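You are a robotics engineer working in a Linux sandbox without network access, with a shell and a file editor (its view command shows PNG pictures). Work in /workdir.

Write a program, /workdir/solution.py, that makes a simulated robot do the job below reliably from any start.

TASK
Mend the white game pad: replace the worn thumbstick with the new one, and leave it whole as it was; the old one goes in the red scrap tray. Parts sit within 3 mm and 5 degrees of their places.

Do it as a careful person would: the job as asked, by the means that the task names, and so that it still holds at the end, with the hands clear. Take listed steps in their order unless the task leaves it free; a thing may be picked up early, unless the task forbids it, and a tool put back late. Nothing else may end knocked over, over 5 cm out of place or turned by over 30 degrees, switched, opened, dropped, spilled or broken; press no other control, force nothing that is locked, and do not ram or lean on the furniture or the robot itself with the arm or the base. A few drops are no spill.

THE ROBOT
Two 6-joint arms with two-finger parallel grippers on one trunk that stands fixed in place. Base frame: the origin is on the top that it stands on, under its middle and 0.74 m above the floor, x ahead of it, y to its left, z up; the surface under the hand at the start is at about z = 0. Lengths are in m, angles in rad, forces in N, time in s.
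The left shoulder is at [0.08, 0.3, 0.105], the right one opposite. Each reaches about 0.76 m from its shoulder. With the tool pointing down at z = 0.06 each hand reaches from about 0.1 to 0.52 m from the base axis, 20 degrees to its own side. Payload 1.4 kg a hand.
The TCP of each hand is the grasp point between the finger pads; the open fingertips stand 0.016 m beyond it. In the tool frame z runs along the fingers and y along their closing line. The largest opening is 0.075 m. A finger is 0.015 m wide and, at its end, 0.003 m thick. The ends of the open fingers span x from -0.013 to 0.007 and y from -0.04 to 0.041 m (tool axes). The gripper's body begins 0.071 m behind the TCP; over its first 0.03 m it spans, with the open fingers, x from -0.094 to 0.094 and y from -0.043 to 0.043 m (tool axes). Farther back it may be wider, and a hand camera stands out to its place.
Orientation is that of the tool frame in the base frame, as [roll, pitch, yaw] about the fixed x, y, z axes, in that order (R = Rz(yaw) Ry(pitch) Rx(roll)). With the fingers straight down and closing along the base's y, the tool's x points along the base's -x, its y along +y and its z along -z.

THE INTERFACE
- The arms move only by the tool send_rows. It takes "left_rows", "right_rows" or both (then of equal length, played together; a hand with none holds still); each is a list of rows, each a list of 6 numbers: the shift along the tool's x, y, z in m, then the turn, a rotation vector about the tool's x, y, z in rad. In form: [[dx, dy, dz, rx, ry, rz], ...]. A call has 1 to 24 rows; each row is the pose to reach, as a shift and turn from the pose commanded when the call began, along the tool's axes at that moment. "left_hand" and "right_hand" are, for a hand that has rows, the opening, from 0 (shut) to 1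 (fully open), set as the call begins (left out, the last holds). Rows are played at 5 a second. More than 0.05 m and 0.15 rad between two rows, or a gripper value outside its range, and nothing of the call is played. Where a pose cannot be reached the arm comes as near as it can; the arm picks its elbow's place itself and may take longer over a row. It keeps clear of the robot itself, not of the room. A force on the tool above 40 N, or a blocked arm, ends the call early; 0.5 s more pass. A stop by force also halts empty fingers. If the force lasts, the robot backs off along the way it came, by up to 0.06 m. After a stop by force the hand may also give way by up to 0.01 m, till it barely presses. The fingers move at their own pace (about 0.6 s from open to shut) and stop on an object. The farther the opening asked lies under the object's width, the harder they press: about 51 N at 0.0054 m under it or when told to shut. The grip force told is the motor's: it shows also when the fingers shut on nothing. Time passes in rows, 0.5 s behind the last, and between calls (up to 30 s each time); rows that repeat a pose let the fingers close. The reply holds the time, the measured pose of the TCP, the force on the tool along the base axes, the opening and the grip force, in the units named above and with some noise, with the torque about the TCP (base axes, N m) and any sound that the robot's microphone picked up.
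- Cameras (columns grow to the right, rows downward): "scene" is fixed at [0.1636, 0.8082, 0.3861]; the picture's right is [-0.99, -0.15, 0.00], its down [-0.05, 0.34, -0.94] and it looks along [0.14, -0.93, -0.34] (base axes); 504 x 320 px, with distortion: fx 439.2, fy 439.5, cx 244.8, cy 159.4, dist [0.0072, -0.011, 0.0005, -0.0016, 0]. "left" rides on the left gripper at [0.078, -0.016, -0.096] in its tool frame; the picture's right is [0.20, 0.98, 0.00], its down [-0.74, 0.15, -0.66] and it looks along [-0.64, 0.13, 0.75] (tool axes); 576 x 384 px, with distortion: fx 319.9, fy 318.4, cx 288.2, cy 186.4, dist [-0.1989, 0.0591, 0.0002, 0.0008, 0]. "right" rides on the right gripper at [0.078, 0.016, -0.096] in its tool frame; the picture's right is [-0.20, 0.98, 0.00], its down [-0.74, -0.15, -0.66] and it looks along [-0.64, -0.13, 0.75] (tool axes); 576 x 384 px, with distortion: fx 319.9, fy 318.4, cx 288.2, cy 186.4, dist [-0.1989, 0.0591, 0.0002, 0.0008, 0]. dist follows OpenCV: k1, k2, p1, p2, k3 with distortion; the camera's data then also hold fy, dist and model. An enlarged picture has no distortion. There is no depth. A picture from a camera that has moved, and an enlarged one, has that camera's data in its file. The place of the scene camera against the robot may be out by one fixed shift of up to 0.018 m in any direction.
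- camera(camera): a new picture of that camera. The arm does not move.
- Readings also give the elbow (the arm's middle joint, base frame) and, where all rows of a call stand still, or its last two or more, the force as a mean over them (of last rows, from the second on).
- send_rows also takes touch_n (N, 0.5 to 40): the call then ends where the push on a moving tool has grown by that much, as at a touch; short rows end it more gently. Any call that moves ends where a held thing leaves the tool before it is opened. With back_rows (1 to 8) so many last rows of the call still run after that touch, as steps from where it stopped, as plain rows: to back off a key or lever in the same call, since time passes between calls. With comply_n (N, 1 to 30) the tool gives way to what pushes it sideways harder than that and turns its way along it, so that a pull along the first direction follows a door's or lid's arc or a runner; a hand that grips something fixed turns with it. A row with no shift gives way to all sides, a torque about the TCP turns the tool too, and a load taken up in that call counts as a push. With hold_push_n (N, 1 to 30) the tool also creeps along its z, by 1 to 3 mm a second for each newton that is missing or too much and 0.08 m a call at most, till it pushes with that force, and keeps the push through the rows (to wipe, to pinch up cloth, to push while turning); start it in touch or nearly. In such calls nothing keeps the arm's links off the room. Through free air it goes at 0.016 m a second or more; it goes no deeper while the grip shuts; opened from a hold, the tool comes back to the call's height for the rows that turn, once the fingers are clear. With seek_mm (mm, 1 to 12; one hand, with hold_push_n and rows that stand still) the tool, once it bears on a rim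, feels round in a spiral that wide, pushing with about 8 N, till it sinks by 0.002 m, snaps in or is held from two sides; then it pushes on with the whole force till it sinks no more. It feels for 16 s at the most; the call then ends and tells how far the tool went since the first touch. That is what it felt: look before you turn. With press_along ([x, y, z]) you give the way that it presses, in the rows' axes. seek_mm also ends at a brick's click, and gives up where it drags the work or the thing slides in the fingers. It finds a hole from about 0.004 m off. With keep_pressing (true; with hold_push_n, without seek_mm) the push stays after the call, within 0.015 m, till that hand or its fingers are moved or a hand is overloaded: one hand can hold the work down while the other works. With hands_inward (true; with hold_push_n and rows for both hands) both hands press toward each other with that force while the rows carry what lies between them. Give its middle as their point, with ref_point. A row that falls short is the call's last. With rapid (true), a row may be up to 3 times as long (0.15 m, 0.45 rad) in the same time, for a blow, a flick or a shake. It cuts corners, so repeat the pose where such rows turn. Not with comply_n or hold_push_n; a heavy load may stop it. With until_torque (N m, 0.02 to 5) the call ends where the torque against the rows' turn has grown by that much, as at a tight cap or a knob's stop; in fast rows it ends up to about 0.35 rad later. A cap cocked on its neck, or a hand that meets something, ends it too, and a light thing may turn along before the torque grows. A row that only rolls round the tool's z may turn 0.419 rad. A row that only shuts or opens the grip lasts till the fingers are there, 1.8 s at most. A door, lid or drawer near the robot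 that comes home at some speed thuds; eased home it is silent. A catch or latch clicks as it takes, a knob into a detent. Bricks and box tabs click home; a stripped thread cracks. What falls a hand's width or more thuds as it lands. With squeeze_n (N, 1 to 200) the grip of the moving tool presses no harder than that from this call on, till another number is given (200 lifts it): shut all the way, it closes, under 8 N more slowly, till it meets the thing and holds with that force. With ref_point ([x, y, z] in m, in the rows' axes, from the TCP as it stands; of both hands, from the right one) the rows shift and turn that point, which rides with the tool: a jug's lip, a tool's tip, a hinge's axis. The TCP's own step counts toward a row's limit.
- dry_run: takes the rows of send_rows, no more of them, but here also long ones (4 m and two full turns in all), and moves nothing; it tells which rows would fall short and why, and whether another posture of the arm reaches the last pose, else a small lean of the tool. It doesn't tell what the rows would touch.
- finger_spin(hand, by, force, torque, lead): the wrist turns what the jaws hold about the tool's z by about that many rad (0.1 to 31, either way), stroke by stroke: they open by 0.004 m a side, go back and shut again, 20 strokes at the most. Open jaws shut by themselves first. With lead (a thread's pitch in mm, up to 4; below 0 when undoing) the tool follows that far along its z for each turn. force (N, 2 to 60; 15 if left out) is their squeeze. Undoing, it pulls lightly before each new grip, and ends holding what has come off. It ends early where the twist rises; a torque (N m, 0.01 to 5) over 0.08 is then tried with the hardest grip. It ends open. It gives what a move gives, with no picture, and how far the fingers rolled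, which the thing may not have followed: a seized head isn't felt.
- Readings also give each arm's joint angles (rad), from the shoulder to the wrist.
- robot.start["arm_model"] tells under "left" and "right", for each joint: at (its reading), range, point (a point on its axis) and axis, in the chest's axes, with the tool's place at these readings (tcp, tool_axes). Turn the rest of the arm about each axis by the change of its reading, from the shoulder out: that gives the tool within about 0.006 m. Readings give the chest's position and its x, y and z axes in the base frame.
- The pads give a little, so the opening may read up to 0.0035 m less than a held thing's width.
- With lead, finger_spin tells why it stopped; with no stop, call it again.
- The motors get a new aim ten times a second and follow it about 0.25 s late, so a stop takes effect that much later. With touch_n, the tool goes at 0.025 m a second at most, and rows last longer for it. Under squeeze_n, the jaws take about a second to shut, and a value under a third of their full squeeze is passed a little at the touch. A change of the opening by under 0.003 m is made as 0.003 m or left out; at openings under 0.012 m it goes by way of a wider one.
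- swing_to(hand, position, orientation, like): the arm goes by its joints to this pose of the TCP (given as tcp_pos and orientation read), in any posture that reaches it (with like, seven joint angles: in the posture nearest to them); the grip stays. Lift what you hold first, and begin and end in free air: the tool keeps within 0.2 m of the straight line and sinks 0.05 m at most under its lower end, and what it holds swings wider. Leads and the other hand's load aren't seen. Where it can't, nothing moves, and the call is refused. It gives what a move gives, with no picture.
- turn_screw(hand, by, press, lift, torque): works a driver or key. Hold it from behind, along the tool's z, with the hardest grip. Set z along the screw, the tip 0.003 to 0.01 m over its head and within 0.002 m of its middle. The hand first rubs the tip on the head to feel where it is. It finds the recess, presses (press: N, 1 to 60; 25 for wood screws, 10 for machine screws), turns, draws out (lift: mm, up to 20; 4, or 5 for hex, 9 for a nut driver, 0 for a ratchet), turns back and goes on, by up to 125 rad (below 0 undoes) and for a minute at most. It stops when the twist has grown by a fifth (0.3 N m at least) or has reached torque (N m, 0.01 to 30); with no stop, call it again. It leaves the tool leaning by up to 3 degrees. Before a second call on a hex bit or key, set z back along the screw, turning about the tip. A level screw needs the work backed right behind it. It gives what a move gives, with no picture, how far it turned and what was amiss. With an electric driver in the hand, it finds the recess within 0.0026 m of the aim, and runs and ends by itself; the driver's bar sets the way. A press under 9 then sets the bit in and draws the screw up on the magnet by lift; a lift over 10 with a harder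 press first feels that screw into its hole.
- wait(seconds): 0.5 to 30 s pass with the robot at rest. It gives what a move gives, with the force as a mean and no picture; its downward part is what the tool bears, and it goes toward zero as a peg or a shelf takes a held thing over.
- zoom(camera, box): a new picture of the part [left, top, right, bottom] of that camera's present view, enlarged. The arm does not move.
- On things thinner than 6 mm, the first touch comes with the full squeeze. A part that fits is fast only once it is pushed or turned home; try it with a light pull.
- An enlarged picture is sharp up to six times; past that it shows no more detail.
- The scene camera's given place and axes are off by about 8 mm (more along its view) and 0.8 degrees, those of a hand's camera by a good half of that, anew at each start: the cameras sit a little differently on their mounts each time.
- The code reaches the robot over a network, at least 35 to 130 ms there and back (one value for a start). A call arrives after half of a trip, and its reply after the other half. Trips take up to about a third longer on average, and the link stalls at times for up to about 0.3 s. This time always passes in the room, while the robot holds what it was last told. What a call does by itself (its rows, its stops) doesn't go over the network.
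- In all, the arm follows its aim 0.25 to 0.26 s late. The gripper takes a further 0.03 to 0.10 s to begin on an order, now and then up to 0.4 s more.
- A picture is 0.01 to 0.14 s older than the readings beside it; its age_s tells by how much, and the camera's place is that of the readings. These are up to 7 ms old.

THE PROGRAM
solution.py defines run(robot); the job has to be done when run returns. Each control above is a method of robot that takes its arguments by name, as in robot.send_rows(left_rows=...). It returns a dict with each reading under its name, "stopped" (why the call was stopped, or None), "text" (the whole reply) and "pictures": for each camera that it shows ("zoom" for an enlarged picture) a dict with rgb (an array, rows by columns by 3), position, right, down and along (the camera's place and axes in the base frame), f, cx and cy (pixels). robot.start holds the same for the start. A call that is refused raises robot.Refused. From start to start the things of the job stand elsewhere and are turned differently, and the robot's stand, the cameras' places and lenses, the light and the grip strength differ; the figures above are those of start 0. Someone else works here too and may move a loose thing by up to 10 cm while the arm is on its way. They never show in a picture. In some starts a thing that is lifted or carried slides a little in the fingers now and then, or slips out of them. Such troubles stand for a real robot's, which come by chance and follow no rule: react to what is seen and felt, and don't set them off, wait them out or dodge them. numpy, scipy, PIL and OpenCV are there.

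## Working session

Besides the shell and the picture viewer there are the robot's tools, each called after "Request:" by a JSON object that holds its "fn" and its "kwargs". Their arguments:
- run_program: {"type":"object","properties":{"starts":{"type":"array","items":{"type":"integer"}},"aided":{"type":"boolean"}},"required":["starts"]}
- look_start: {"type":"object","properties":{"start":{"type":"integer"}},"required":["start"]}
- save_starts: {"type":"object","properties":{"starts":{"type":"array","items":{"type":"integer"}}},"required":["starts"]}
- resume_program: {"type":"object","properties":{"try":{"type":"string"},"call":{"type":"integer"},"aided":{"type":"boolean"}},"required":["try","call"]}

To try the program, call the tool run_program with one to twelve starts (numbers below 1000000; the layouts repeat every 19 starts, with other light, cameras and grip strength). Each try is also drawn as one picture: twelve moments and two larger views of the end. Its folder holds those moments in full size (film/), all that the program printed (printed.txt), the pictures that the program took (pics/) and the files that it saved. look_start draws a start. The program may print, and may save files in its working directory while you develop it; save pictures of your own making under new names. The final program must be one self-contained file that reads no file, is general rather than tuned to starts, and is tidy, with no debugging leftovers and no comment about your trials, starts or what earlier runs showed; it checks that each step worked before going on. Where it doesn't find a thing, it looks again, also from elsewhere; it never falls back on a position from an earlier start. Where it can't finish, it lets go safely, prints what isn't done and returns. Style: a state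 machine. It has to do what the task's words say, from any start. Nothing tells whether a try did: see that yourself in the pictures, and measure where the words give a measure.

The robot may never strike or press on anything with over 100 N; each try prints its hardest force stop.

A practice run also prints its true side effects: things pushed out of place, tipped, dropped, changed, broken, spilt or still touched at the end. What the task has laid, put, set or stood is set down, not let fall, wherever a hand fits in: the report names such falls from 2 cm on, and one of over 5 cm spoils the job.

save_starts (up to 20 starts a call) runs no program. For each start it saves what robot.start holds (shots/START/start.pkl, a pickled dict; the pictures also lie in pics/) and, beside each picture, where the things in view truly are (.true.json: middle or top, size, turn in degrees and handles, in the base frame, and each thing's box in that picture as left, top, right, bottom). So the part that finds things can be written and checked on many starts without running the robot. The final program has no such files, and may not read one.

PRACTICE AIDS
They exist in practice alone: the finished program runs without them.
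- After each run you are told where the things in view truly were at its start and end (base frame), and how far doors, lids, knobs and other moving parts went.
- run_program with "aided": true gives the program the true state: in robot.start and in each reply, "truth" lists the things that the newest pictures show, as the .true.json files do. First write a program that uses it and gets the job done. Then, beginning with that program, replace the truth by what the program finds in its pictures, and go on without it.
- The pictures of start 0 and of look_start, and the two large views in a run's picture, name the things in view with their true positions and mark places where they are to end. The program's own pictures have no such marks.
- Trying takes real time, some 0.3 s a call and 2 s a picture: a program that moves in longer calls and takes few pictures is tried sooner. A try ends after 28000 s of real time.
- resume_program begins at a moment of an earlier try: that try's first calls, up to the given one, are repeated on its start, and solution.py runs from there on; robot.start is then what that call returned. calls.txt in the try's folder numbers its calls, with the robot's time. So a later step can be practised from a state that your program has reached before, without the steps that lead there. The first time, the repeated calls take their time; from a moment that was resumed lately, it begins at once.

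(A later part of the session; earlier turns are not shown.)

View /workdir/dev/m.png

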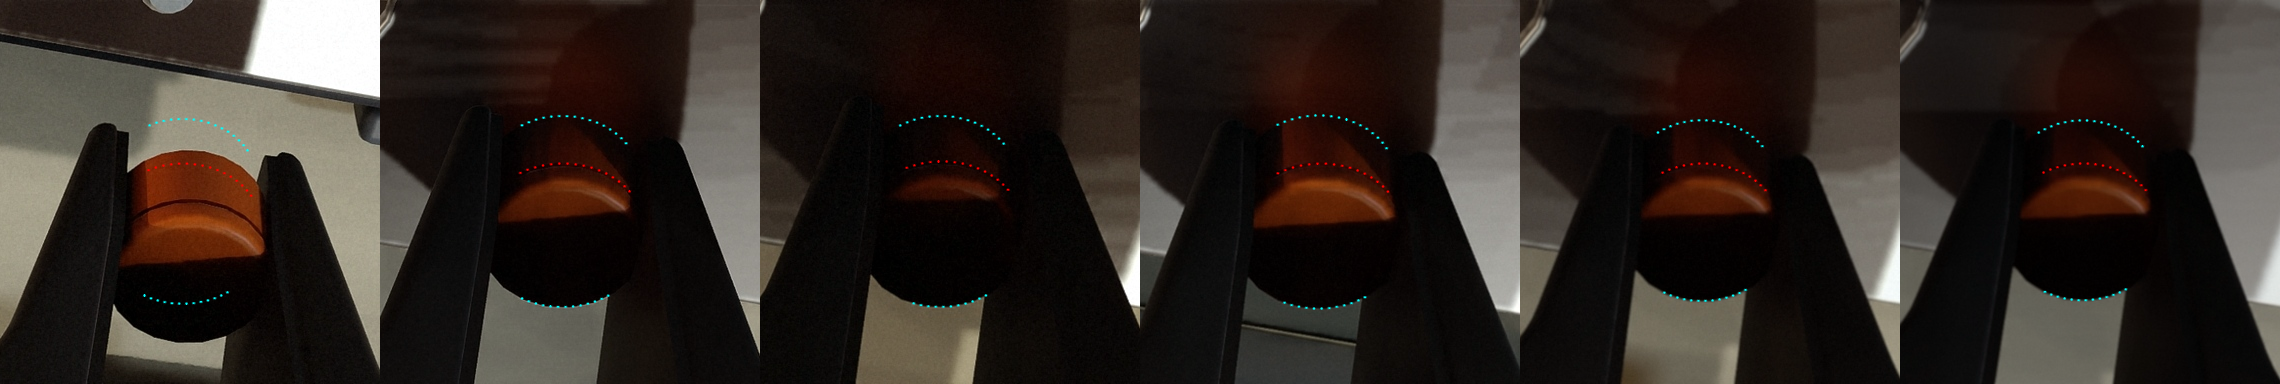

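```bash
cd /workdir && wc -l src/*.py && cat src/f_bench.py
```

```text
   110 src/a_geom.py
   157 src/b_shape.py
   224 src/c_parts.py
   190 src/d_view.py
   351 src/e_arm.py
   406 src/f_bench.py
   595 src/g_job.py
  2033 total
# --------------------------------------------------------------------------
# The bench: what stands where, how to find it, and how to get there.
# --------------------------------------------------------------------------
WORK = flat(320, 70, 0, -35 * DEG)  # both hands reach the pad here
SPARE_ROOM = (215, -65), (445, 335)  # parts may be laid aside between these corners
CLEARANCE, EMPTY_CLEARANCE = 14.0, 24.0  # under a carried part, and under empty fingers
WIDER = 16  # on the open mat, the fingers open this much more
HOLD_DOWN = 10, 18  # the least and the most force with which the pad is held down
LOOSE = spread(8, 8, 8, 0.15, 0.15, 0.15)
SKY = 1e6 * UP
MOST_LEAN = 35 * DEG  # of a hand near the mat
WEAK_MATCH, GOOD_MATCH, SURE_MATCH = 0.3, 0.45, 0.52
# Where the left hand rests and where it looks from (x, y, yaw); the right one's are mirrored.
REST = (330, 330, 0.0)
LOOKOUTS = [(250, 110, 0.0), (250, 215, 0.0), (330, 140, 0.0), (260, 150, -1.4), (250, 10, 0.0),
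            (260, 210, 1.3), (350, 300, 0.0), (370, 240, -1.4), (230, 320, 0.0), (330, 300, 1.4)]


class Bench:
    """The two arms, and the program's belief about the things before them."""

    def __init__(self, robot):
        self.left, self.right = Arm(robot, "left", self.listen), Arm(robot, "right", self.listen)
        self.places = {}  # poses of the things on the mat
        self.askew = set()  # those of them that do not stand flat on it
        self.fitted = [CROSS, DISC, PLATE, CAP, BRACKET, WORN, SOUND]  # what is on the pad
        self.seats = {part: part.seat for part in self.fitted}
        self.set_worn_side(0)
        self.holder = self.carried = self.in_hand = None  # arm, part, and its pose in the tool's frame
        self.width = 0.0  # of the part, where it is held
        self.pressing = None  # the point of the pad that the right hand holds down
        self.work = WORK
        self.fast = self.push_fits()  # how many push fits are home, by their sounds

    def listen(self, reply):
        heard = "".join(line for line in reply["text"].splitlines() if line.startswith("heard"))
        self.fast += heard.count("snap") - heard.count("pop")
        if reply.get("stopped"):
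            for arm in (self.left, self.right):
                arm.halt(reply)

    def push_fits(self):
        return sum(bool(part.hold) for part in self.fitted)

    def set_worn_side(self, side):
        self.seats[WORN] = self.seats[NEW] = flat(*STICK_PLACES[side], 14)
        self.seats[SOUND] = flat(*STICK_PLACES[1 - side], 14)

    def place_of(self, part):
        return self.places[PAD] @ self.seats[part] if part in self.fitted else self.places[part]

    def over_pad(self, point, margin=0.0):
        """Whether a point lies over the part of the pad that the face plate covers."""
        return PAD in self.places and PLATE.gaps(self.places[PAD], [point])[0] <= margin

    def shape_of(self, part, without=None):
        if part is not PAD:
            return part.shape
        return sum((p.shape.placed(self.seats[p]) for p in self.fitted if p is not without), PAD.shape)

    def in_the_way(self, part):
        """All else that may hide a part from a camera."""
        shape = Shape()
        for other, frame in self.places.items():
            if other is not part and not (other is PAD and part in self.fitted):
                shape += self.shape_of(other).placed(frame, hiding_only=True)
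        if part in self.fitted:
            shape += self.shape_of(PAD, without=part).placed(self.places[PAD], hiding_only=True)
        if self.carried not in (None, part):
            shape += self.shape_of(self.carried).placed(self.holder.tool @ self.in_hand, hiding_only=True)
        return shape

    # ---- seeing ----

    def match(self, view, part, guess, covariance, reach, turn):
        """The best fit of a part near a guess."""
        shape, others = self.shape_of(part), self.in_the_way(part)
        fit = refine(view, shape, guess, guess, covariance, others)
        if fit.score < 0.6:
            eye, depths = view.camera[:3, 3], (0.93, 1, 1.07) if reach > 10 else (1,)
            steps = 20 * np.arange(-int(reach / 20 + 0.3), int(reach / 20 + 0.3) + 1)
            points = [guess[:3, 3] + (x, y, 0) for x in steps for y in steps if np.hypot(x, y) < reach + 6]
            yaws = np.linspace(-turn, turn, 2 * int(turn / 0.1 + 0.5) + 1) if turn > 0.05 else (0,)
            frames = [pose(eye + depth * (point - eye), rot(yaw * UP) @ guess[:3, :3])
                      for point in points for depth in depths for yaw in yaws]
            starts = search(view, shape, frames, min(reach, 15), others, shrink=4 if reach > 10 else 3)
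            fit = best([fit] + [refine(view, shape, s, guess, covariance, others) for s in starts])
        return fit

    def pore_over(self, view, part, guess, reach, most_turn, most_tilt, step):
        """The best fits of a part that may be shifted, turned and tilted from a guess; no two of them alike."""
        eye, middle, others = view.camera[:3, 3], apply(guess, part.middle), self.in_the_way(part)
        most_turn = min(most_turn, PI / part.folds) if part.folds <= 4 else 0
        turns = [guess[:3, :3] @ turn for turn in attitudes(most_turn, most_tilt, step)]
        frames = [pose(eye + depth * (middle - eye) - turn @ part.middle, turn)
                  for turn in turns for depth in np.exp(0.3 * min(step, 0.3) * np.arange(-2, 3))]
        fits = [Fit(frame, None) for frame in [guess] + search(view, part.marked, frames, reach, keep=40)]
        for keep in (12, 6):
            fits = [refine(view, part.marked, fit.frame, fit.frame, LOOSE, others) for fit in fits]
            fits = [fit for fit in fits if -12 < part.lowest(fit.frame) < 62]
            fits.sort(key=lambda fit: -fit.proof)
            fits = [fit for i, fit in enumerate(fits)
                    if all(distance(fit.frame, better.frame)[0] > 2 for better in fits[:i])][:keep]
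        return fits

    def trace_askew(self, part, guess, arm, reach=8.0):
        """Looks for a part that lies askew near a guess; the best fit."""
        view = arm.picture(apply(guess, part.corners(reach)))
        fit = refine(view, part.marked, guess, guess, LOOSE, self.in_the_way(part))
        for _ in range(2):
            if fit.proof < 0.72:
                fit = max([fit] + self.pore_over(view, part, guess, reach, 0.1, 0.3, 0.1), key=lambda f: f.proof)
                guess = fit.frame
        # Its distance is less sure than that it is not in the mat.
        ray = fit.frame[:3, 3] - view.camera[:3, 3]
        fit.frame = shifted(fit.frame, ray / ray[2] * np.clip(-part.lowest(fit.frame), 0, 5))
        return fit

    def sight(self, arm, part, guess, reach=6.0, turn=0.04, sure=False):
        """Looks for a thing near a guess; its pose, or None."""
        if part in self.askew:
            fit = self.trace_askew(part, guess, arm, reach)
            return fit.frame if fit.proof > GOOD_MATCH else None
        view = arm.picture(apply(guess, part.corners(0.7 * reach)))
        covariance = arm.expect(guess, reach / 2, turn)
        fit = self.match(view, part, guess, covariance, reach, turn)
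        least = WEAK_MATCH if reach < 8 and distance(guess, fit.frame)[0] < 2 else GOOD_MATCH
        if fit.score < least or fit.share < 0.07 or (sure and fit.proof < SURE_MATCH):
            return None
        # The tray's plain outline is too vague to correct the arm by.
        return levelled(fit.frame if part is TRAY else arm.learn(fit, guess, covariance), guess[2, 3])

    def glance(self, arm, part, reach=40.0, turn=0.12):
        """Renews the place of a thing; tells whether it was seen."""
        frame = self.sight(arm, part, self.places[part], reach, turn)
        if frame is not None:
            self.places[part] = frame
        return frame is not None

    def follow(self, arm, part, reach=6.0, turn=0.04):
        """Renews the place of a thing that should not have gone far."""
        if not any(self.glance(arm, part, reach * wider, turn * wider) for wider in (1, 3)):
            raise Trouble(f"the {part.name} is not where it was")
        return self.places[part]

    def scan(self, arm, part):
        """Looks for a thing anywhere in the hand's present view; its pose, or None."""
        view, size = arm.picture(), np.linalg.norm(part.high - part.low)
        tiles = np.array([(x, y, 0.0) for x in range(170, 520, 45) for y in range(-340, 450, 45)])
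        local = apply(inv(view.camera), tiles)
        tiles = tiles[view.spans(local, -10) & (np.linalg.norm(local, axis=1) < 400)]
        yaws = np.arange(0, 2 * PI / part.folds, 0.175 if size > 60 else 0.27)
        frames = [flat(*tile, yaw) for tile in tiles for yaw in yaws]
        tried = []
        for frame in search(view, self.shape_of(part), frames, 26, self.in_the_way(part),
                            shrink=4 if size > 100 else 2, keep=40):
            guess = flat(*view.on_level(view.pixels(frame[:3, 3]), 0), yaw_of(frame))
            taken = any(thing.gaps(place, [guess[:3, 3]])[0] == 0 for thing, place in self.places.items()
                        if thing is not PAD) or self.over_pad(guess[:3, 3])
            if len(tried) < 4 and not taken and all(distance(guess, t)[0] > 12 for t in tried):
                tried.append(guess)
                found = self.sight(arm, part, guess, 14, 0.2 if size > 60 else PI / part.folds, sure=True)
                if found is not None:
                    return found
        return None

    def lookouts(self, near, arms):
        """Takes a hand to one lookout after the other, beginning near a pose; yields its arm there."""
        lookouts = [(arm, self.mirrored(arm, place, 130)) for place in LOOKOUTS for arm in arms]
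        lookouts.sort(key=lambda item: np.linalg.norm(apply(item[1], (-40, 0, 146))[:2] - near[:2, 3]))
        for arm, lookout in lookouts:
            self.make_way_for(arm)
            self.travel(arm, lookout, opening=None if self.holder else 75)
            yield arm

    def hunt(self, part, near):
        """Looks all over the mat for a thing that stands on it; tells whether it was found."""
        self.forget(part)
        for arm in self.lookouts(near, [self.holder] if self.holder else [self.left, self.right]):
            frame = self.scan(arm, part)
            if frame is not None:
                turn = yaw_of(frame) - yaw_of(near)
                self.places[part] = frame @ flat(0, 0, 0, wrap(turn, 2 * PI / part.folds) - turn)
                return True
        return False

    def look_around(self, part, near, most_turn, most_tilt):
        """Looks from three sides for a part that has fallen; tells whether it was found."""
        arm = self.left if near[1, 3] > -60 else self.right
        self.make_way_for(arm)
        self.forget(part)
        for side in (0, 1.1, -1.1):
            lookout = pointing_down((*near[:2, 3], 112), yaw_of(WORK) * (arm is self.left) + side) @ pose((20, 0, 0))
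            self.travel(arm, lookout, opening=75)
            self.glance(arm, PAD)
            view = arm.picture(apply(levelled(near, 15), part.corners(35)))
            guess = levelled(near, 25 - part.middle[2])
            rough = self.pore_over(view, part, guess, 50, most_turn, most_tilt, 0.25 if part.long else 0.33)
            fit = max((self.trace_askew(part, f.frame, arm) for f in rough[:3] if f.proof > WEAK_MATCH),
                      key=lambda f: f.proof, default=Fit(None, None))
            if fit.proof > SURE_MATCH:
                frame = None
                if tilt_of(fit.frame) < (0.07 if part.long else 0.2) and fit.frame[2, 3] < 9:
                    guess = flat(*view.on_level(view.pixels(fit.frame[:3, 3]), 0), yaw_of(fit.frame))
                    frame = self.sight(arm, part, guess, sure=True)
                if frame is None:
                    frame = fit.frame
                    self.askew.add(part)
                self.places[part] = frame
                return True
        return False

    def forget(self, part):
        self.places.pop(part, None)
        self.askew.discard(part)

    def check_grip(self):
        """Renews the pose of the carried part in the hand, where it may have slid; tells whether it was made out."""
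        arm, part = self.holder, self.carried
        if not self.grips(arm):
            raise Trouble(f"the {part.name} has slipped out of the fingers")
        guess = arm.tool @ self.in_hand
        view = arm.picture(np.vstack([apply(shifted(guess, z * UP), part.corners(3)) for z in (0, -6)]))
        axes = np.kron(np.eye(2), self.in_hand[:3, :3])
        covariance = axes.T @ spread(0.6, 0.5, 1.5, 0.02, 0.05, 0.02) @ axes
        others = self.in_the_way(part).placed(pose(-1.5 * UP))  # so that its seat does not seem to swallow it
        fit = refine(view, self.shape_of(part), guess, guess, covariance, others)
        for slide, turn in ((3, 0), (8, 0.1), (14, 0)):
            if fit.score < 0.55:
                slid = self.match(view, part, shifted(guess, -slide * UP), 9 * covariance, 8, turn)
                risen = slid.frame[2, 3] - guess[2, 3]
                if slid.score > max(fit.score + 0.1, GOOD_MATCH) and risen < (3.5 if slid.score > 0.85 else 1.5):
                    fit = slid
        if fit.score > GOOD_MATCH:
            self.in_hand = inv(arm.tool) @ fit.frame
        return fit.score > WEAK_MATCH

    def grips(self, arm):
        return abs(arm.width - self.width) < 2.5

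    def off_seat(self, arm, part):
        """How far a fitted part is seen to be from its seat: (mm aside, mm up, rad)."""
        seat = self.place_of(part)
        view = arm.picture(apply(seat, part.corners(6)))
        fit = self.match(view, part, seat, spread(0.7, 0.7, 3, 0.05, 0.05, 0.08), 6, 0)
        off = twist(inv(seat) @ fit.frame) if fit.score > GOOD_MATCH else np.full(6, np.inf)
        return np.array([np.hypot(*off[:2]), off[2], np.linalg.norm(off[3:])])

    # ---- getting about ----

    @staticmethod
    def mirrored(arm, place, height):
        side = 1 if arm.side == "left" else -1
        return pointing_down((place[0], side * place[1], height), side * place[2])

    def headroom(self, points):
        """How far these points could sink before one of them is level with the mat or with a thing near it."""
        floor = np.zeros(len(points))
        for thing, frame in self.places.items():
            top = apply(frame, thing.corners())[:, 2].max()
            floor = np.maximum(floor, top * (thing.gaps(frame, points) < 20))
        return (points[:, 2] - floor).min()

    def travel(self, arm, target, opening=None):
        """Takes a hand, and what it carries, over whatever stands between, to above the target."""
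        if not arm.aim_known:
            arm.go(shifted(arm.tool, 8 * UP))
            arm.resync()
        start, points, clearance = arm.tool, hand_points(max(arm.width, opening or 0)), EMPTY_CLEARANCE
        if arm is self.holder:
            load = np.vstack([self.carried.plan(), self.carried.corners()])
            points, clearance = np.vstack([points, apply(self.in_hand, load)]), CLEARANCE
        # The hand turns the way that its wrist allows, which need not be the short one.
        swing = (arm.nearly(target) - arm.links) @ arm.chain.motion(arm.links)[1][5]
        unturned = pose(target[:3, 3], rot(-swing * UP) @ target[:3, :3])
        shift, turn = distance(start, unturned)
        poses = []
        for share in np.linspace(0, 1, int(max(shift / 25, (turn + abs(swing)) / 0.11)) + 2):
            tool = between(start, unturned, share)
            poses.append(pose(tool[:3, 3], rot(share * swing * UP) @ tool[:3, :3]))
        heights = [tool[2, 3] - self.headroom(apply(tool, points)) + clearance for tool in poses]
        for i, tool in enumerate(poses):
            height = max(heights[max(i - 1, 0):i + 2])
            tool[2, 3] = height if arm is self.holder and 0 < i < len(poses) - 1 else max(height, tool[2, 3])
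        if poses[0][2, 3] > start[2, 3] + 5:
            arm.go(poses[0])
        arm.go(*poses[1:], step=40, opening=opening)

    def rest(self, arm):
        if arm is self.right:
            self.let_pad_go()
        target = self.mirrored(arm, REST, 120)
        if distance(arm.tool, target)[0] > 40:
            self.travel(arm, target)

    def make_way_for(self, arm):
        if arm is self.right:
            self.let_pad_go()
            self.rest(self.left)
        elif self.pressing is None:
            self.rest(self.right)

    def is_clear(self, part, frame):
        """Whether a part would stand clear of everything else, and of the work place."""
        others = [(thing, place) for thing, place in self.places.items() if thing is not part]
        if part is not PAD:
            others.append((PAD, self.work))
        return all(thing.gaps(place, apply(frame, part.footprint())).min() > 16
                   and part.gaps(frame, apply(place, thing.footprint())).min() > 16 for thing, place in others)

    def free_spots(self, part, near, yaws):
        """Poses in which a part would stand clear, the nearest first."""
        (left, low), (right, high) = SPARE_ROOM
        spots = [tuple(near)] + list(itertools.product(range(left, right, 15), range(low, high, 15)))
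        for spot, yaw in itertools.product(sorted(spots, key=lambda s: np.linalg.norm(np.subtract(s, near))), yaws):
            points = apply(flat(*spot, 0, yaw), part.footprint())
            inside = np.all((points[:, :2] > (left - 5, low - 5)) & (points[:, :2] < (right + 5, high + 5)))
            if inside and self.is_clear(part, flat(*spot, 0, yaw)):
                yield flat(*spot, 0, yaw)

    def hand_fits(self, part, frame, grasp, width, opening=None):
        """Whether the hand can be at a part without meeting anything; with an opening, also come down around it."""
        tool, gaps = frame @ grasp, np.linspace(width, (opening or width) + 2, 3)
        swept = apply(tool, np.vstack([hand_points(gap) for gap in gaps]))
        if swept[:, 2].min() < 0.3 or self.in_the_way(part).hides(swept - 0.5 * UP, SKY).any():
            return False
        itself = part.shape.placed(frame, hiding_only=True)
        return not (opening and itself.hides(apply(tool, hand_points(opening - 2)), SKY).any())

    def opening_for(self, part, frame, grasp):
        """How wide the fingers have room to be when they come down around a part on the mat, or None."""
        openings = min(part.opening + WIDER, 75), part.opening
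        return next((wide for wide in openings if self.hand_fits(part, frame, grasp, part.width, wide)), None)

    def pinch_for(self, part):
        """The best (arm, grasp, width, opening) for a part that lies askew or hemmed in, or None."""
        frame, options = self.places[part], []
        for (pinch, width), pitch in itertools.product(part.pinches(), np.arange(0, 360, 8) * DEG):
            tips = pinch @ pose(rotation=rot((0, pitch, 0)))
            before, after = lean_of(frame @ tips), lean_of(tips)  # as it lies, and with the part upright
            if before < MOST_LEAN + 0.02:
                cost = 0.5 * before + after + 2 * max(after - MOST_LEAN, 0) + abs(pinch[0, 3]) / 150
                options += [(cost - depth / 20 - gap / 100, tips @ pose((0, 0, depth - FINGER_LENGTH)), width, gap)
                            for depth in (7, 5, 3, 1, -1) for gap in (14, 8)]
        options.sort(key=lambda option: option[0])
        for arm in (self.left, self.right):
            for _, grasp, width, gap in options[:3000]:
                if self.hand_fits(part, frame, grasp, width, width + gap) and arm.reaches(frame @ grasp, 0.1):
                    return arm, grasp, width, width + gap
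        return None

    def righted(self, spot):
        """The pose in which the carried part can be left at a spot, as upright as the hand can lean."""
        tool = spot @ inv(self.in_hand)
        back = rot(unit(np.cross(UP, tool[:3, 2])) * max(lean_of(tool) - MOST_LEAN, 0))
        frame = pose(apply(spot, self.carried.middle) - back @ spot[:3, :3] @ self.carried.middle, back @ spot[:3, :3])
        hand = apply(frame @ inv(self.in_hand), hand_points(self.width))
        return shifted(frame, -min(hand[:, 2].min(), self.carried.lowest(frame)) * UP)

    # ---- pressing with shut fingers ----

    def poise(self, arm, target, gap, tolerance):
        """Brings the tool to `gap` over a pose in the pad's frame, so that a dip will take it there."""
        for attempt in range(8):
            arm.land(arm.dipped(arm.nearly(self.places[PAD] @ target), -gap))
            aim = self.follow(arm, PAD) @ target
            above = arm.tool[2, 3] - aim[2, 3]
            miss = arm.chain.forward(arm.dipped(arm.links, above))[:2, 3] - aim[:2, 3]
            if np.linalg.norm(miss) < tolerance * (1 + 0.15 * attempt):
                return above
        raise Trouble(f"the {arm.side} fingertips do not get into place")

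    @staticmethod
    def leaning(hold, up=0.0, back=0.0):
        """The right tool in the pad's frame, leaning away over the grips, with its tip at a hold."""
        axes = rot(PI / 2 * UP) @ rot((0, -hold[3], 0)) @ pointing_down((0, 0, 0))[:3, :3] @ rot(-PI / 2 * UP)
        return pose(np.add(hold[:3], (0, -back, up)) - FINGER_LENGTH * axes[:, 2], axes)

    def reach_for_pad(self, hold):
        """Brings the right hand's shut fingers near enough to the pad for a good look."""
        arm = self.right
        self.make_way_for(arm)
        if not arm.aim_known:
            arm.resync()
        arm.go(*(self.places[PAD] @ self.leaning((0,) + hold[1:], *off) for off in ((70, 110), (45, 35))), opening=0)
        self.pressing = hold

    def hold_pad_down(self):
        """Sets those fingers on the pad and presses."""
        arm, hold = self.right, self.pressing
        arm.go(*(self.places[PAD] @ self.leaning(hold, *off) for off in ((40, 30), (14, 5))))
        self.follow(arm, PAD, 8)
        arm.dip(self.poise(arm, self.leaning(hold), 5, 2.5) + 2)
        self.bear_down(arm.links, 2, 4.5, 7, HOLD_DOWN[0])

    def bear_down(self, links, *forces):
        self.right.strain(links, -np.r_[forces, forces[-1]])
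        if distance(self.right.chain.forward(links), self.right.tool)[0] > 12:
            raise Trouble("the right fingers have slid off the game pad")

    def let_pad_go(self):
        if self.pressing is not None:
            arm, self.pressing = self.right, None
            arm.strain(arm.links, (-6, -3, 0))
            away = self.places[PAD][:3, :3] @ (0, -1, 0)
            arm.go(shifted(arm.tool, 25 * UP + 10 * away), shifted(arm.tool, 65 * UP + 110 * away))
```

```bash
cd /workdir && sed -n 1,330p src/g_job.py
```

```text
# --------------------------------------------------------------------------
# The job, as a state machine that works through a list of steps.  Each step
# takes one part to one goal; each state does its work, checks it, and names
# the next state.
# --------------------------------------------------------------------------
ASIDE, AT_WORK, IN_TRAY, AT_HOME = "aside", "to the work place", "into the tray", "back to its place"
ON_SEAT, CHECKED = "onto its seat", "checked"
STICK_CHECKS = [(SOUND, CHECKED), (NEW, CHECKED)]
STEPS = ([(NEW, ASIDE), (PAD, AT_WORK)] + [(part, ASIDE) for part in (CROSS, DISC, PLATE, CAP, BRACKET)]
         + [(SOUND, CHECKED), (WORN, IN_TRAY), (NEW, ON_SEAT), (SOUND, CHECKED), (BRACKET, ON_SEAT)] + STICK_CHECKS
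         + [(part, ON_SEAT) for part in (CAP, PLATE, CROSS, DISC)] + [(PAD, AT_HOME)])
# Where the search for a thing begins; one that looks the same when turned is taken to face this way.
LEFT_SIDE, RIGHT_SIDE, NEAR_SIDE = flat(350, 130, 0), flat(330, -190, 0), flat(270, -90, 0, -PI / 2)
SQUEEZE = 45
GAP = 3.5  # a part is lined up this far short of what it has to slip over
NUDGES = [(0, 0), (0, 0), (0, 0), (0.8, 0), (-0.8, 0), (0, 0.8), (0, -0.8)]
EASES = [(0.13, 0), (0.06, 0), (0.1, -0.25), (0.1, 0.25)]  # room left to the joints' ends, and the hand's lean
EASY_TWIST = 1.3  # of the wrist
STICK_CAPS = 19.0  # so high over its seat, the bracket meets them from below
TRAY_FLOOR = 4.0
SEATED = np.array([2.0, 1.8, 0.07])  # how far off its seat a part may be: mm aside, mm up, rad
MOST_TROUBLES, MOST_STATES = 5, 150  # in one step
ALL_TROUBLES = 25


class Mender(Bench):
    def __init__(self, robot):
        super().__init__(robot)
        self.steps = list(STEPS)
        self.home = None  # where the pad stood
        self.arm = self.grasp = self.opening = self.target = None  # how the present step is done
        self.last_leg = False  # whether the target is the step's goal
        self.last_seen = None  # where a part was when it went missing
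        self.states = self.troubles = self.all_troubles = 0

    @property
    def part(self):
        return self.steps[0][0]

    @property
    def goal(self):
        return self.steps[0][1]

    def run(self, state="survey"):
        while state:
            self.states += 1
            if self.states > MOST_STATES or self.troubles > MOST_TROUBLES or self.all_troubles > ALL_TROUBLES:
                state = "give_up"
            try:
                state = getattr(self, "state_" + state)()
            except Trouble as trouble:
                print(f"Trouble in state '{state}': {trouble}")
                self.troubles, self.all_troubles = self.troubles + 1, self.all_troubles + 1
                state = "recover"

    # ---- choosing what to do ----

    def state_survey(self):
        for arm in (self.left, self.right):
            arm.resync()
            arm.calibrate()
        for arm in (self.left, self.right):
            if not arm.calibrated and not any(arm.calibrate() for _ in self.lookouts(arm.tool, [arm])):
                raise Trouble(f"the {arm.side} camera does not make out the fingertips")
        for thing, side in ((PAD, LEFT_SIDE), (TRAY, RIGHT_SIDE), (NEW, NEAR_SIDE)):
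            if thing not in self.places and not self.hunt(thing, side):
                raise Trouble(f"the {thing.name} is nowhere to be seen")
        self.work = next((place for place in (shifted(WORK, (0, y, 0)) for y in (0, 20, 40, 60))
                          if TRAY.gaps(self.places[TRAY], apply(place, PAD.footprint())).min() > 10), WORK)
        return "plan"

    def goal_poses(self):
        """The poses that would meet the present step's goal, the best first."""
        part, goal = self.steps[0]
        if goal == ASIDE:
            return list(itertools.islice(self.free_spots(part, part.spot, [yaw_of(WORK)]), 12))
        if goal == IN_TRAY:
            return [flat(*self.places[TRAY][:2, 3], TRAY_FLOOR)]
        if goal == ON_SEAT:
            return [self.places[PAD] @ self.seats[part]]
        if goal == AT_WORK:
            return [self.work]
        return [self.home @ flat(0, 0, 0, yaw) for yaw in (0, 0.1, -0.1, 0.2, -0.2)]

    def ways(self, start, ends, arms, margin, lean, any_facing=False):
        """Each (arm, grasp, start, end) with which one hand can take the part to one of the ends.

        With `any_facing`, the start is given turned to suit the hand; else the grasp is turned.
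        """
        part = self.part
        count = 1 if part in self.fitted else max(part.folds, 2)
        turns = [flat(0, 0, 0, 2 * PI * k / count) for k in range(count)]
        grasp = shifted(part.grasp, -part.deeper * UP) if part in self.fitted else part.grasp
        pivot = pose((0, 0, part.grasp[2, 3] - part.waist))
        grasp = grasp @ pivot @ pose(rotation=rot((0, lean, 0))) @ inv(pivot)
        holds = [(grasp, start @ turn) if any_facing else (turn @ grasp, start) for turn in turns]
        for arm in arms:
            near = [(grasp, frame) for grasp, frame in holds if arm.reaches(frame @ grasp, margin)]
            near.sort(key=lambda hold: max(abs(arm.chain.seed(hold[1] @ hold[0])[5]), EASY_TWIST))
            for (grasp, frame), end in itertools.product(near, ends):
                if arm.reaches(end @ grasp, margin):
                    yield arm, grasp, frame, end

    def first_leg(self, margin, lean):
        """The way to the goal, or else to a spot where the part changes hands or is gripped anew."""
        part, goal = self.steps[0]
        start, ends, both = self.place_of(part), self.goal_poses(), (self.left, self.right)
        first_arms = both[:1] if part.hold and part in self.fitted else both
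        last_arms = both[:1] if goal == ON_SEAT else first_arms
        any_facing = part.folds > 1 and goal != ASIDE
        way = next(self.ways(start, ends, last_arms, margin, lean, any_facing), None)
        self.last_leg = way is not None
        if way is None:
            yaws = yaw_of(WORK) + np.array([0, -0.6, -1.2, 0.6, 1.2, 1.8, -1.8][:1 if part.folds > 1 else None])
            spots = itertools.islice(self.free_spots(part, part.spot or WORK[:2, 3], yaws), 80)
            way = next((first for spot in spots for first in self.ways(start, [spot], first_arms, margin, lean)
                        if next(self.ways(spot, ends, last_arms, margin, 0, any_facing), None)), None)
        return way

    def pad_astray(self):
        shift, turn = distance(self.work, self.places[PAD])
        return shift > 45 or turn > 15 * DEG

    def is_snapped(self, part):
        return bool(part.hold) and part in self.fitted and self.fast >= self.push_fits()

    def goal_is_met(self):
        part, goal = self.steps[0]
        if part in self.fitted:
            return False
        if goal == IN_TRAY:
            return TRAY.gaps(self.places[TRAY], apply(self.places[part], part.corners(-1))).max() == 0
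        return goal == ASIDE and part not in self.askew and self.is_clear(part, self.places[part])

    def state_plan(self):
        if not self.steps:
            return "finish"
        part, goal = self.steps[0]
        if goal == CHECKED:
            return "review"
        if self.goal_is_met():
            return "next"
        if part in self.askew:
            return "plan_pinch"
        if part is not PAD and (part in self.fitted or goal == ON_SEAT) and self.pad_astray():
            self.steps.insert(0, (PAD, AT_WORK))
            return "plan"
        way = next(filter(None, itertools.starmap(self.first_leg, EASES)), None)
        loose = part is not PAD and part not in self.fitted
        opening = way and (self.opening_for(part, way[2], way[1]) if loose else part.opening)
        if not opening and loose:
            return "plan_pinch"
        if not opening:
            raise Trouble(f"no hand can take the {part.name} {goal}")
        self.arm, self.grasp, start, self.target = way
        self.width, self.opening = part.width, opening
        if loose:
            self.places[part] = start
        return "steady" if self.is_snapped(part) else "find"

    def state_plan_pinch(self):
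        """A part that lies badly is taken in whatever way it can be, and first set down in the open."""
        way = self.pinch_for(self.part)
        if way is None:
            raise Trouble(f"the fingers cannot get at the {self.part.name}")
        self.arm, self.grasp, self.width, self.opening = way
        self.target = None
        return "find"

    # ---- taking a part ----

    def state_steady(self):
        hold = self.part.hold
        if self.pressing != hold:
            self.reach_for_pad(hold)
            if not any(self.glance(self.right, PAD, *limits) for limits in ((20, 0.08), (60, 0.24))):
                self.seek(PAD)
                return "plan"
            if self.pad_astray():
                self.let_pad_go()
                return "plan"
            self.hold_pad_down()
        return "find"

    def seek(self, thing):
        """Looks all over for a thing that is not where it was."""
        before = self.places[thing]
        self.let_pad_go()
        try:
            if not self.hunt(thing, before):
                raise Trouble(f"the {thing.name} is nowhere to be seen")
        finally:
            self.places.setdefault(thing, before)

    def state_find(self):
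        part, arm = self.part, self.arm
        thing = PAD if part in self.fitted else part
        if not self.is_snapped(part):
            self.let_pad_go()
        self.make_way_for(arm)
        before = self.places[thing]
        self.travel(arm, self.place_of(part) @ self.grasp, opening=self.opening)
        if part in self.askew:
            self.glance(arm, PAD, 20, 0.06)
            self.follow(arm, part, 12, 0.08)
        elif not self.glance(arm, thing):
            self.seek(thing)
            return "plan"
        if thing is PAD and self.home is None:
            self.tell_sticks_apart()
        if part in self.fitted and not part.hold and np.any(self.off_seat(arm, part) > SEATED):
            raise Trouble(f"the {part.name} is not on its seat")
        if self.target is None and not self.hand_fits(part, self.places[part], self.grasp, self.width, self.opening):
            return "plan"
        return "grasp" if distance(before, self.places[thing])[0] < 30 else "plan"

    def tell_sticks_apart(self):
        """The sound stick has a teal ring on a black cap; the worn one is pale."""
        spots = np.array([(x, y, 55.3) for x in range(-7, 8) for y in range(-7, 8) if np.hypot(x, y) < 7.5])
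        caps = apply(self.places[PAD], [spots + (*place, 0) for place in STICK_PLACES])
        view = self.arm.picture(np.vstack(caps), most=2)
        colours = view.sample(view.pixels(caps))
        teal = np.percentile(colours @ (-1, 0.5, 0.5) / (colours.mean(2) + 15), 85, axis=1)
        if np.ptp(teal) < 0.3:
            raise Trouble("the worn thumbstick cannot be told from the sound one")
        self.set_worn_side(int(np.argmin(teal)))

    def state_grasp(self):
        part, arm = self.part, self.arm
        thing = PAD if part in self.fitted else part
        across = 1.3 if part in self.fitted else 2.3  # a loose part slides to the middle
        for attempt in range(9):
            target = self.place_of(part) @ self.grasp
            above = arm.tool[2, 3] - target[2, 3]
            lead_in = arm.route(shifted(target, above * UP), shifted(target, 14 * UP), step=15) if above > 16 else None
            arm.land(arm.nearly(target), lead_in=lead_in)
            self.follow(arm, thing)
            miss = twist(inv(self.place_of(part) @ self.grasp) @ arm.tool)
            if attempt > 1 and miss[2] < -6:
                raise Trouble(f"something is in the way of the fingers at the {part.name}")
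            miss[2] -= np.clip(miss[2], -min(1.3 * attempt, 2.0), 0)  # the fingertips may bear on what is below
            if np.all(np.abs(miss) < np.array([1.3, across, 1.0, 0.03, 0.03, 0.03]) * (1 + 0.17 * attempt)):
                break
        else:
            raise Trouble(f"the fingers do not get into place around the {part.name}")
        if part is PAD and self.home is None:
            self.home = self.places[PAD]
        self.in_hand = inv(arm.tool) @ self.place_of(part)
        self.in_hand[1, 3] -= (self.in_hand @ self.grasp)[1, 3]
        arm.grip(0, SQUEEZE)
        if not self.grips(arm):
            raise Trouble(f"the fingers have not shut on the {part.name}")
        if self.target is not None and arm.width > self.width + 0.8:
            raise Trouble(f"the {part.name} has tipped between the fingers")
        self.holder, self.carried = arm, part
        self.opening = self.width + part.opening - part.width  # enough to let go of it
        if part in self.fitted:
            self.fitted.remove(part)
            return "pull" if part.hold else "lift"
        self.forget(part)
        if self.target is None:
            self.check_grip()
            return "unload"
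        return "carry"

    def carried_off_seat(self):
        """The carried part's pose in the frame of its seat."""
        return inv(self.places[PAD] @ self.seats[self.part]) @ self.arm.tool @ self.in_hand

    def measure(self):
        """Looks at the carried part and at the pad; the part's height over its seat."""
        if not self.check_grip():
            raise Trouble(f"the {self.part.name} is not in the fingers as it should be")
        self.follow(self.arm, PAD)
        return self.carried_off_seat()[2, 3]

    def over_seat(self, height, nudge=(0, 0)):
        """The tool's pose with the carried part that high over its seat."""
        return self.places[PAD] @ self.seats[self.part] @ pose((*nudge, height)) @ inv(self.in_hand)

    def state_pull(self):
        """Pulls harder and harder, with the pad held down as hard, until the part pops off."""
        arm = self.arm
        links, start, holding = arm.links, arm.tool[2, 3], self.right.links
        for force in range(6, 34, 3):
            if self.pressing:
                self.bear_down(holding, np.clip(force, *HOLD_DOWN))
            arm.strain(links, (force - 3, force - 1.5, force, force))
            if self.fast <= self.push_fits() or arm.tool[2, 3] > start + 10:
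                break
        if self.fast <= self.push_fits() or self.measure() > 7:
            self.fast = self.push_fits()
            return "lift"
        arm.strain(links, (3, 0, -2, 0))
        raise Trouble(f"the {self.part.name} does not come off")

    def state_lift(self):
        part, arm = self.part, self.arm
        if self.measure() < 22 and part is BRACKET:
            return "thread"
        top = part.entries[0][0]
        arm.go(self.over_seat(top + 10), step=6)
        if self.fast > self.push_fits():
            return "pull"  # it has snapped in again
        if self.measure() < top:
            raise Trouble(f"the {part.name} has not come clear of the pad")
        return "carry"

    def creep_to(self, height):
        """Raises the carried part gently to a height over its seat; how far aside it is there."""
        self.arm.creep_up(height - self.carried_off_seat()[2, 3])
        return self.carried_off_seat()[:2, 3]

    def state_thread(self):
        """The bracket's holes are barely wider than the caps of the loose sticks, which must not ride up on it."""
        arm, nudge = self.arm, np.zeros(2)
        sticks = [stick for stick in (WORN, SOUND, NEW) if stick in self.fitted]
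        arm.go(self.over_seat(13), step=4)
        for attempt in range(8):
            self.line_up(STICK_CAPS, -GAP - 2, 0.5, nudge)
            stray = self.creep_to(STICK_CAPS - 1)
            if np.linalg.norm(stray) < 1.0 + 0.1 * attempt:
                self.creep_to(STICK_CAPS + 4)
                self.measure()
                heights = np.array([self.off_seat(arm, stick)[1] for stick in sticks])
                if np.all((heights < 2.5) | (np.isinf(heights) & (attempt > 1))):
                    self.creep_to(BRACKET.entries[0][0] + 3)
                    return "lift"
            nudge -= 0.5 * stray
            arm.dip(self.carried_off_seat()[2, 3] - 13)
```

```bash
cd /workdir && sed -n 330,600p src/g_job.py
```

```text
            arm.dip(self.carried_off_seat()[2, 3] - 13)
        raise Trouble("the stick bracket does not come off past the thumbsticks")

    # ---- putting it down ----

    def state_carry(self):
        part, arm = self.part, self.arm
        self.travel(arm, self.target @ inv(self.in_hand))
        if self.last_leg and self.goal in (IN_TRAY, ON_SEAT):
            thing, before = TRAY if self.goal == IN_TRAY else PAD, self.goal_poses()[0]
            seen = self.glance(arm, thing)
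            if not seen:
                self.seek(thing)
            self.target = self.goal_poses()[0] @ inv(before) @ self.target
            if not seen:
                return "carry"
        if not (self.last_leg and self.goal == ON_SEAT):
            self.check_grip()
            return "set_down"
        self.measure()
        if apply(inv(self.in_hand), FINGER_LENGTH * UP)[2] > part.high[2] - 3.5:
            raise Trouble(f"the {part.name} has slid to the very fingertips")
        return "fit"

    def state_set_down(self):
        part, arm = self.part, self.arm
        target = self.target @ inv(self.in_hand)
        arm.go(pose((*target[:2, 3], arm.tool[2, 3]), target[:3, :3]), shifted(target, 6 * UP), step=12)
        arm.touch_down()
        self.last_seen = arm.tool @ self.in_hand
        self.let_go(WIDER)
        if tilt_of(self.target) > 0.1:
            return "locate"
        self.places[part] = levelled(self.last_seen, TRAY_FLOOR if self.last_leg and self.goal == IN_TRAY else 0)
        self.follow(arm, part, 8)
        return "next" if self.last_leg else "plan"

    def let_go(self, wider=0):
        """Opens the fingers and draws them back clear of the part."""
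        arm, top = self.holder, apply(self.in_hand, self.carried.corners())[:, 2].min()
        arm.grip(self.opening + wider)
        self.holder = self.carried = None
        arm.go(arm.tool @ pose(-max(FINGER_LENGTH + 10 - top, 20) * UP), step=10)

    def line_up(self, height, gap, run_up=1.0, nudge=(0, 0)):
        """Brings the part to `gap` over a height, so that a dip takes it through that height dead centre."""
        part, arm = self.part, self.arm
        checked = False
        for attempt in range(24):
            target = self.over_seat(height, nudge)
            above = arm.tool[2, 3] - target[2, 3]
            through = arm.chain.forward(arm.dipped(arm.links, above))
            miss = twist(inv(target @ self.in_hand) @ through @ self.in_hand)
            stray = np.hypot(*miss[:2]) + 0.5 * part.high[0] * abs(miss[5])
            if stray < 0.5 + 0.03 * attempt and np.abs(miss[3:]).max() < 0.03 and abs(above - gap) < 2.5:
                if checked:
                    return
                self.measure()
                checked = True
            else:
                lead_in = None
                if above > gap + 16:
                    lead_in = arm.route(shifted(target, above * UP), shifted(target, (gap + 14) * UP), step=8)
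                arm.land(arm.dipped(arm.nearly(target), -gap), run_up, lead_in)
                checked = False
        raise Trouble(f"the {part.name} does not line up with its seat")

    def state_fit(self):
        """Lowers the part past one post or socket after the other; where it catches, it is lined up anew."""
        part, arm = self.part, self.arm
        height = np.inf
        for top, past in part.entries:
            for attempt, nudge in enumerate(NUDGES):
                if height < past:
                    break
                self.line_up(top - 2, GAP + 2, 1.0 if (top, past) == part.entries[0] else 0.5, nudge)
                arm.dip(GAP + top - past + 5.5)
                height = self.measure() - 0.3 * attempt
                if height >= past:
                    arm.dip(height - top - GAP)
            if height >= past:
                raise Trouble(f"the {part.name} does not slip into place")
        return "release"

    def state_release(self):
        self.arm.strain(self.arm.links, (-2, -4, -4, 0))
        self.let_go()
        self.fitted.append(self.part)
        return "inspect"

    def state_inspect(self):
        part, arm = self.part, self.arm
        self.follow(arm, PAD)
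        off = self.off_seat(arm, part)
        if self.is_snapped(part):
            if np.isfinite(off[0]) and np.any(off > SEATED):
                self.steps.insert(0, (part, ASIDE))
                raise Trouble(f"the {part.name} has snapped in askew")
            return "next"
        if np.any(off > SEATED + (0, 1.2 * bool(part.hold), 0)):
            raise Trouble(f"the {part.name} is not on its seat")
        return "press" if part.hold else "next"

    def looks_seated(self, part):
        """Looks from above whether a fitted part is on its seat."""
        self.make_way_for(self.left)
        self.travel(self.left, self.place_of(part) @ part.grasp, opening=60)
        self.glance(self.left, PAD)
        return np.all(self.off_seat(self.left, part) < SEATED + (0, 1.2 * bool(part.hold), 0))

    def state_review(self):
        """A stick that has left its socket is fitted anew; the bracket comes off for that."""
        stick = self.part
        if self.looks_seated(stick):
            return "next"
        parts = [BRACKET, stick] if BRACKET in self.fitted else [stick]
        self.steps[:0] = [(part, ASIDE) for part in parts] + [(part, ON_SEAT) for part in parts[::-1]]
        raise Trouble(f"the {stick.name} is not on its seat")

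    def state_press(self):
        """Presses the part just fitted, and then any other that may have come loose, until all have snapped."""
        others = [part for part in (PLATE, CROSS) if part in self.fitted and part is not self.part]
        for part in [self.part] * 2 + others + [self.part]:
            self.press_home(part)
            if self.fast >= self.push_fits():
                self.fast = self.push_fits()
                return "inspect"
        if self.troubles:
            print(f"No snap was heard from the {self.part.name}.")
            self.fast = self.push_fits()
        raise Trouble(f"the {self.part.name} does not snap home")

    def press_home(self, part):
        """A push fit goes home under the shut fingertips, which leave it free to sit straight."""
        arm, before = self.arm, self.fast
        tip = self.seats[part] @ pointing_down((0, 0, part.high[2] + FINGER_LENGTH), part.push_yaw)
        arm.go(shifted(self.places[PAD] @ tip, 20 * UP))
        arm.grip(0)
        if arm.width > 4:
            raise Trouble("the fingers do not shut")
        arm.dip(self.poise(arm, tip, 3, 1.6) + 3)
        links = arm.links
        for force in range(6, 35, 4):
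            arm.strain(links, (2 - force, -force, -force))
            if self.fast > before:
                break
        arm.strain(links, np.linspace(-force, 0, 7))
        arm.go(shifted(arm.tool, 25 * UP), step=10)
        arm.grip(part.opening)

    def state_next(self):
        part, goal = self.steps.pop(0)
        print(f"Done: {part.name} {goal}")
        self.states, self.troubles, self.fast = 0, 0, self.push_fits()
        return "plan"

    # ---- setting things right ----

    def free_hand(self):
        """Opens the working hand and raises it."""
        arm, self.holder, self.carried = self.arm, None, None
        arm.grip(max(self.opening, arm.width))
        arm.go(shifted(arm.tool, max(95 - arm.tool[2, 3], 5) * UP), step=10)

    def state_recover(self):
        """Frees the hands, unless one still has the part."""
        for arm in (self.left, self.right):
            arm.sag, arm.friction = arm.sag / 2, (arm.friction + FRICTION) / 2
        if not self.steps or self.arm is None:
            return "survey" if self.steps else "finish"
        part = self.part
        if self.holder:
            self.last_seen = self.arm.tool @ self.in_hand
        elif part in self.fitted or part in self.places:
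            self.last_seen = self.place_of(part)
        if self.holder and self.grips(self.holder) and not self.rests_on_seat():
            self.let_pad_go()
            return "unload"
        self.free_hand()
        self.let_pad_go()
        if self.goal == CHECKED:
            return "plan"
        return "locate" if self.over_pad(self.last_seen[:3, 3], 20) else "take_stock"

    def state_take_stock(self):
        """What was in the way may have been another loose part, moved from its place."""
        arm = self.left
        for thing, place in list(self.places.items()):
            if thing not in (self.part, PAD, TRAY, WORN) and distance(place, self.last_seen)[0] < 170:
                self.make_way_for(arm)
                self.travel(arm, place @ thing.grasp, opening=75)
                if not self.glance(arm, thing) and not self.hunt(thing, place):
                    self.places[thing] = place
        return "locate"

    def rests_on_seat(self):
        """Whether the part in the fingers is so near its seat that it can be let go there."""
        if self.part is PAD or self.target is None:
            return False
        off, snapped = self.carried_off_seat(), self.fast > self.push_fits()
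        return np.linalg.norm(off[:3, 3]) < (12 if snapped else 3) and (snapped or tilt_of(off) < 0.1)

    def check_sticks_first(self):
        """A bracket that has gone wrong on its way on may have moved the sticks."""
        if self.steps[0] == (BRACKET, ON_SEAT):
            self.steps[:0] = [(BRACKET, ASIDE)] + STICK_CHECKS

    def state_unload(self):
        """The part in the fingers is laid in the open, to be gripped anew."""
        part, arm, grasp = self.part, self.arm, inv(self.in_hand)
        frame = arm.tool @ self.in_hand
        self.check_sticks_first()
        yaws = yaw_of(frame) + np.array([0, 0.6, -0.6, 1.2, -1.2, 1.8, -1.8, 2.5, -2.5])
        spots = map(self.righted, itertools.islice(self.free_spots(part, part.spot or frame[:2, 3], yaws), 1500))
        self.target = next((spot for spot in spots if arm.reaches(spot @ grasp, 0.12)
                            and self.hand_fits(part, shifted(spot, UP), grasp, self.width)), None)
        self.last_leg = False
        if self.target is None:
            raise Trouble(f"there is no room to set the {part.name} down")
        if part is PAD:
            return "carry"
        off = self.carried_off_seat()[:3, 3]
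        return "lift" if np.hypot(*off[:2]) < 7 and off[2] < part.entries[0][0] - 2 else "carry"

    def state_locate(self):
        """Looks for the part on its seat, then near where it was, then all over."""
        part, near = self.part, self.last_seen
        if part is not PAD and self.over_pad(near[:3, 3], 20):
            self.forget(part)
            self.fitted += [part] * (part not in self.fitted)
            if self.is_snapped(part) or self.looks_seated(part):
                self.arm = self.left
                return "inspect" if self.goal == ON_SEAT else "plan"
            self.fitted.remove(part)
        self.check_sticks_first()
        likely = (0.6, 0.8) if part.long else (PI, PI)  # how far it may have turned and tilted
        if (part is not PAD and self.look_around(part, near, *likely) or self.hunt(part, near)
                or part is not PAD and self.look_around(part, near, PI, PI)):
            return "plan"
        raise Trouble(f"the {part.name} is nowhere to be seen")

    # ---- ending ----

    def state_finish(self):
        self.rest(self.right)
        self.rest(self.left)
        print("The game pad is mended.")

    def state_give_up(self):
        """Sets down what is held, takes the hands away, and tells what is left to do."""
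        actions = [self.let_pad_go]
        if self.holder:
            actions.append(lambda: self.holder.touch_down(16))
        if self.arm:
            actions.append(self.free_hand)
        for action in actions + [lambda: self.rest(self.right), lambda: self.rest(self.left)]:
            try:
                action()
            except Trouble as trouble:
                print(f"While giving up: {trouble}")
        for part, goal in self.steps:
            print(f"Not done: {part.name} {goal}")


def run(robot):
    Mender(robot).run()
```

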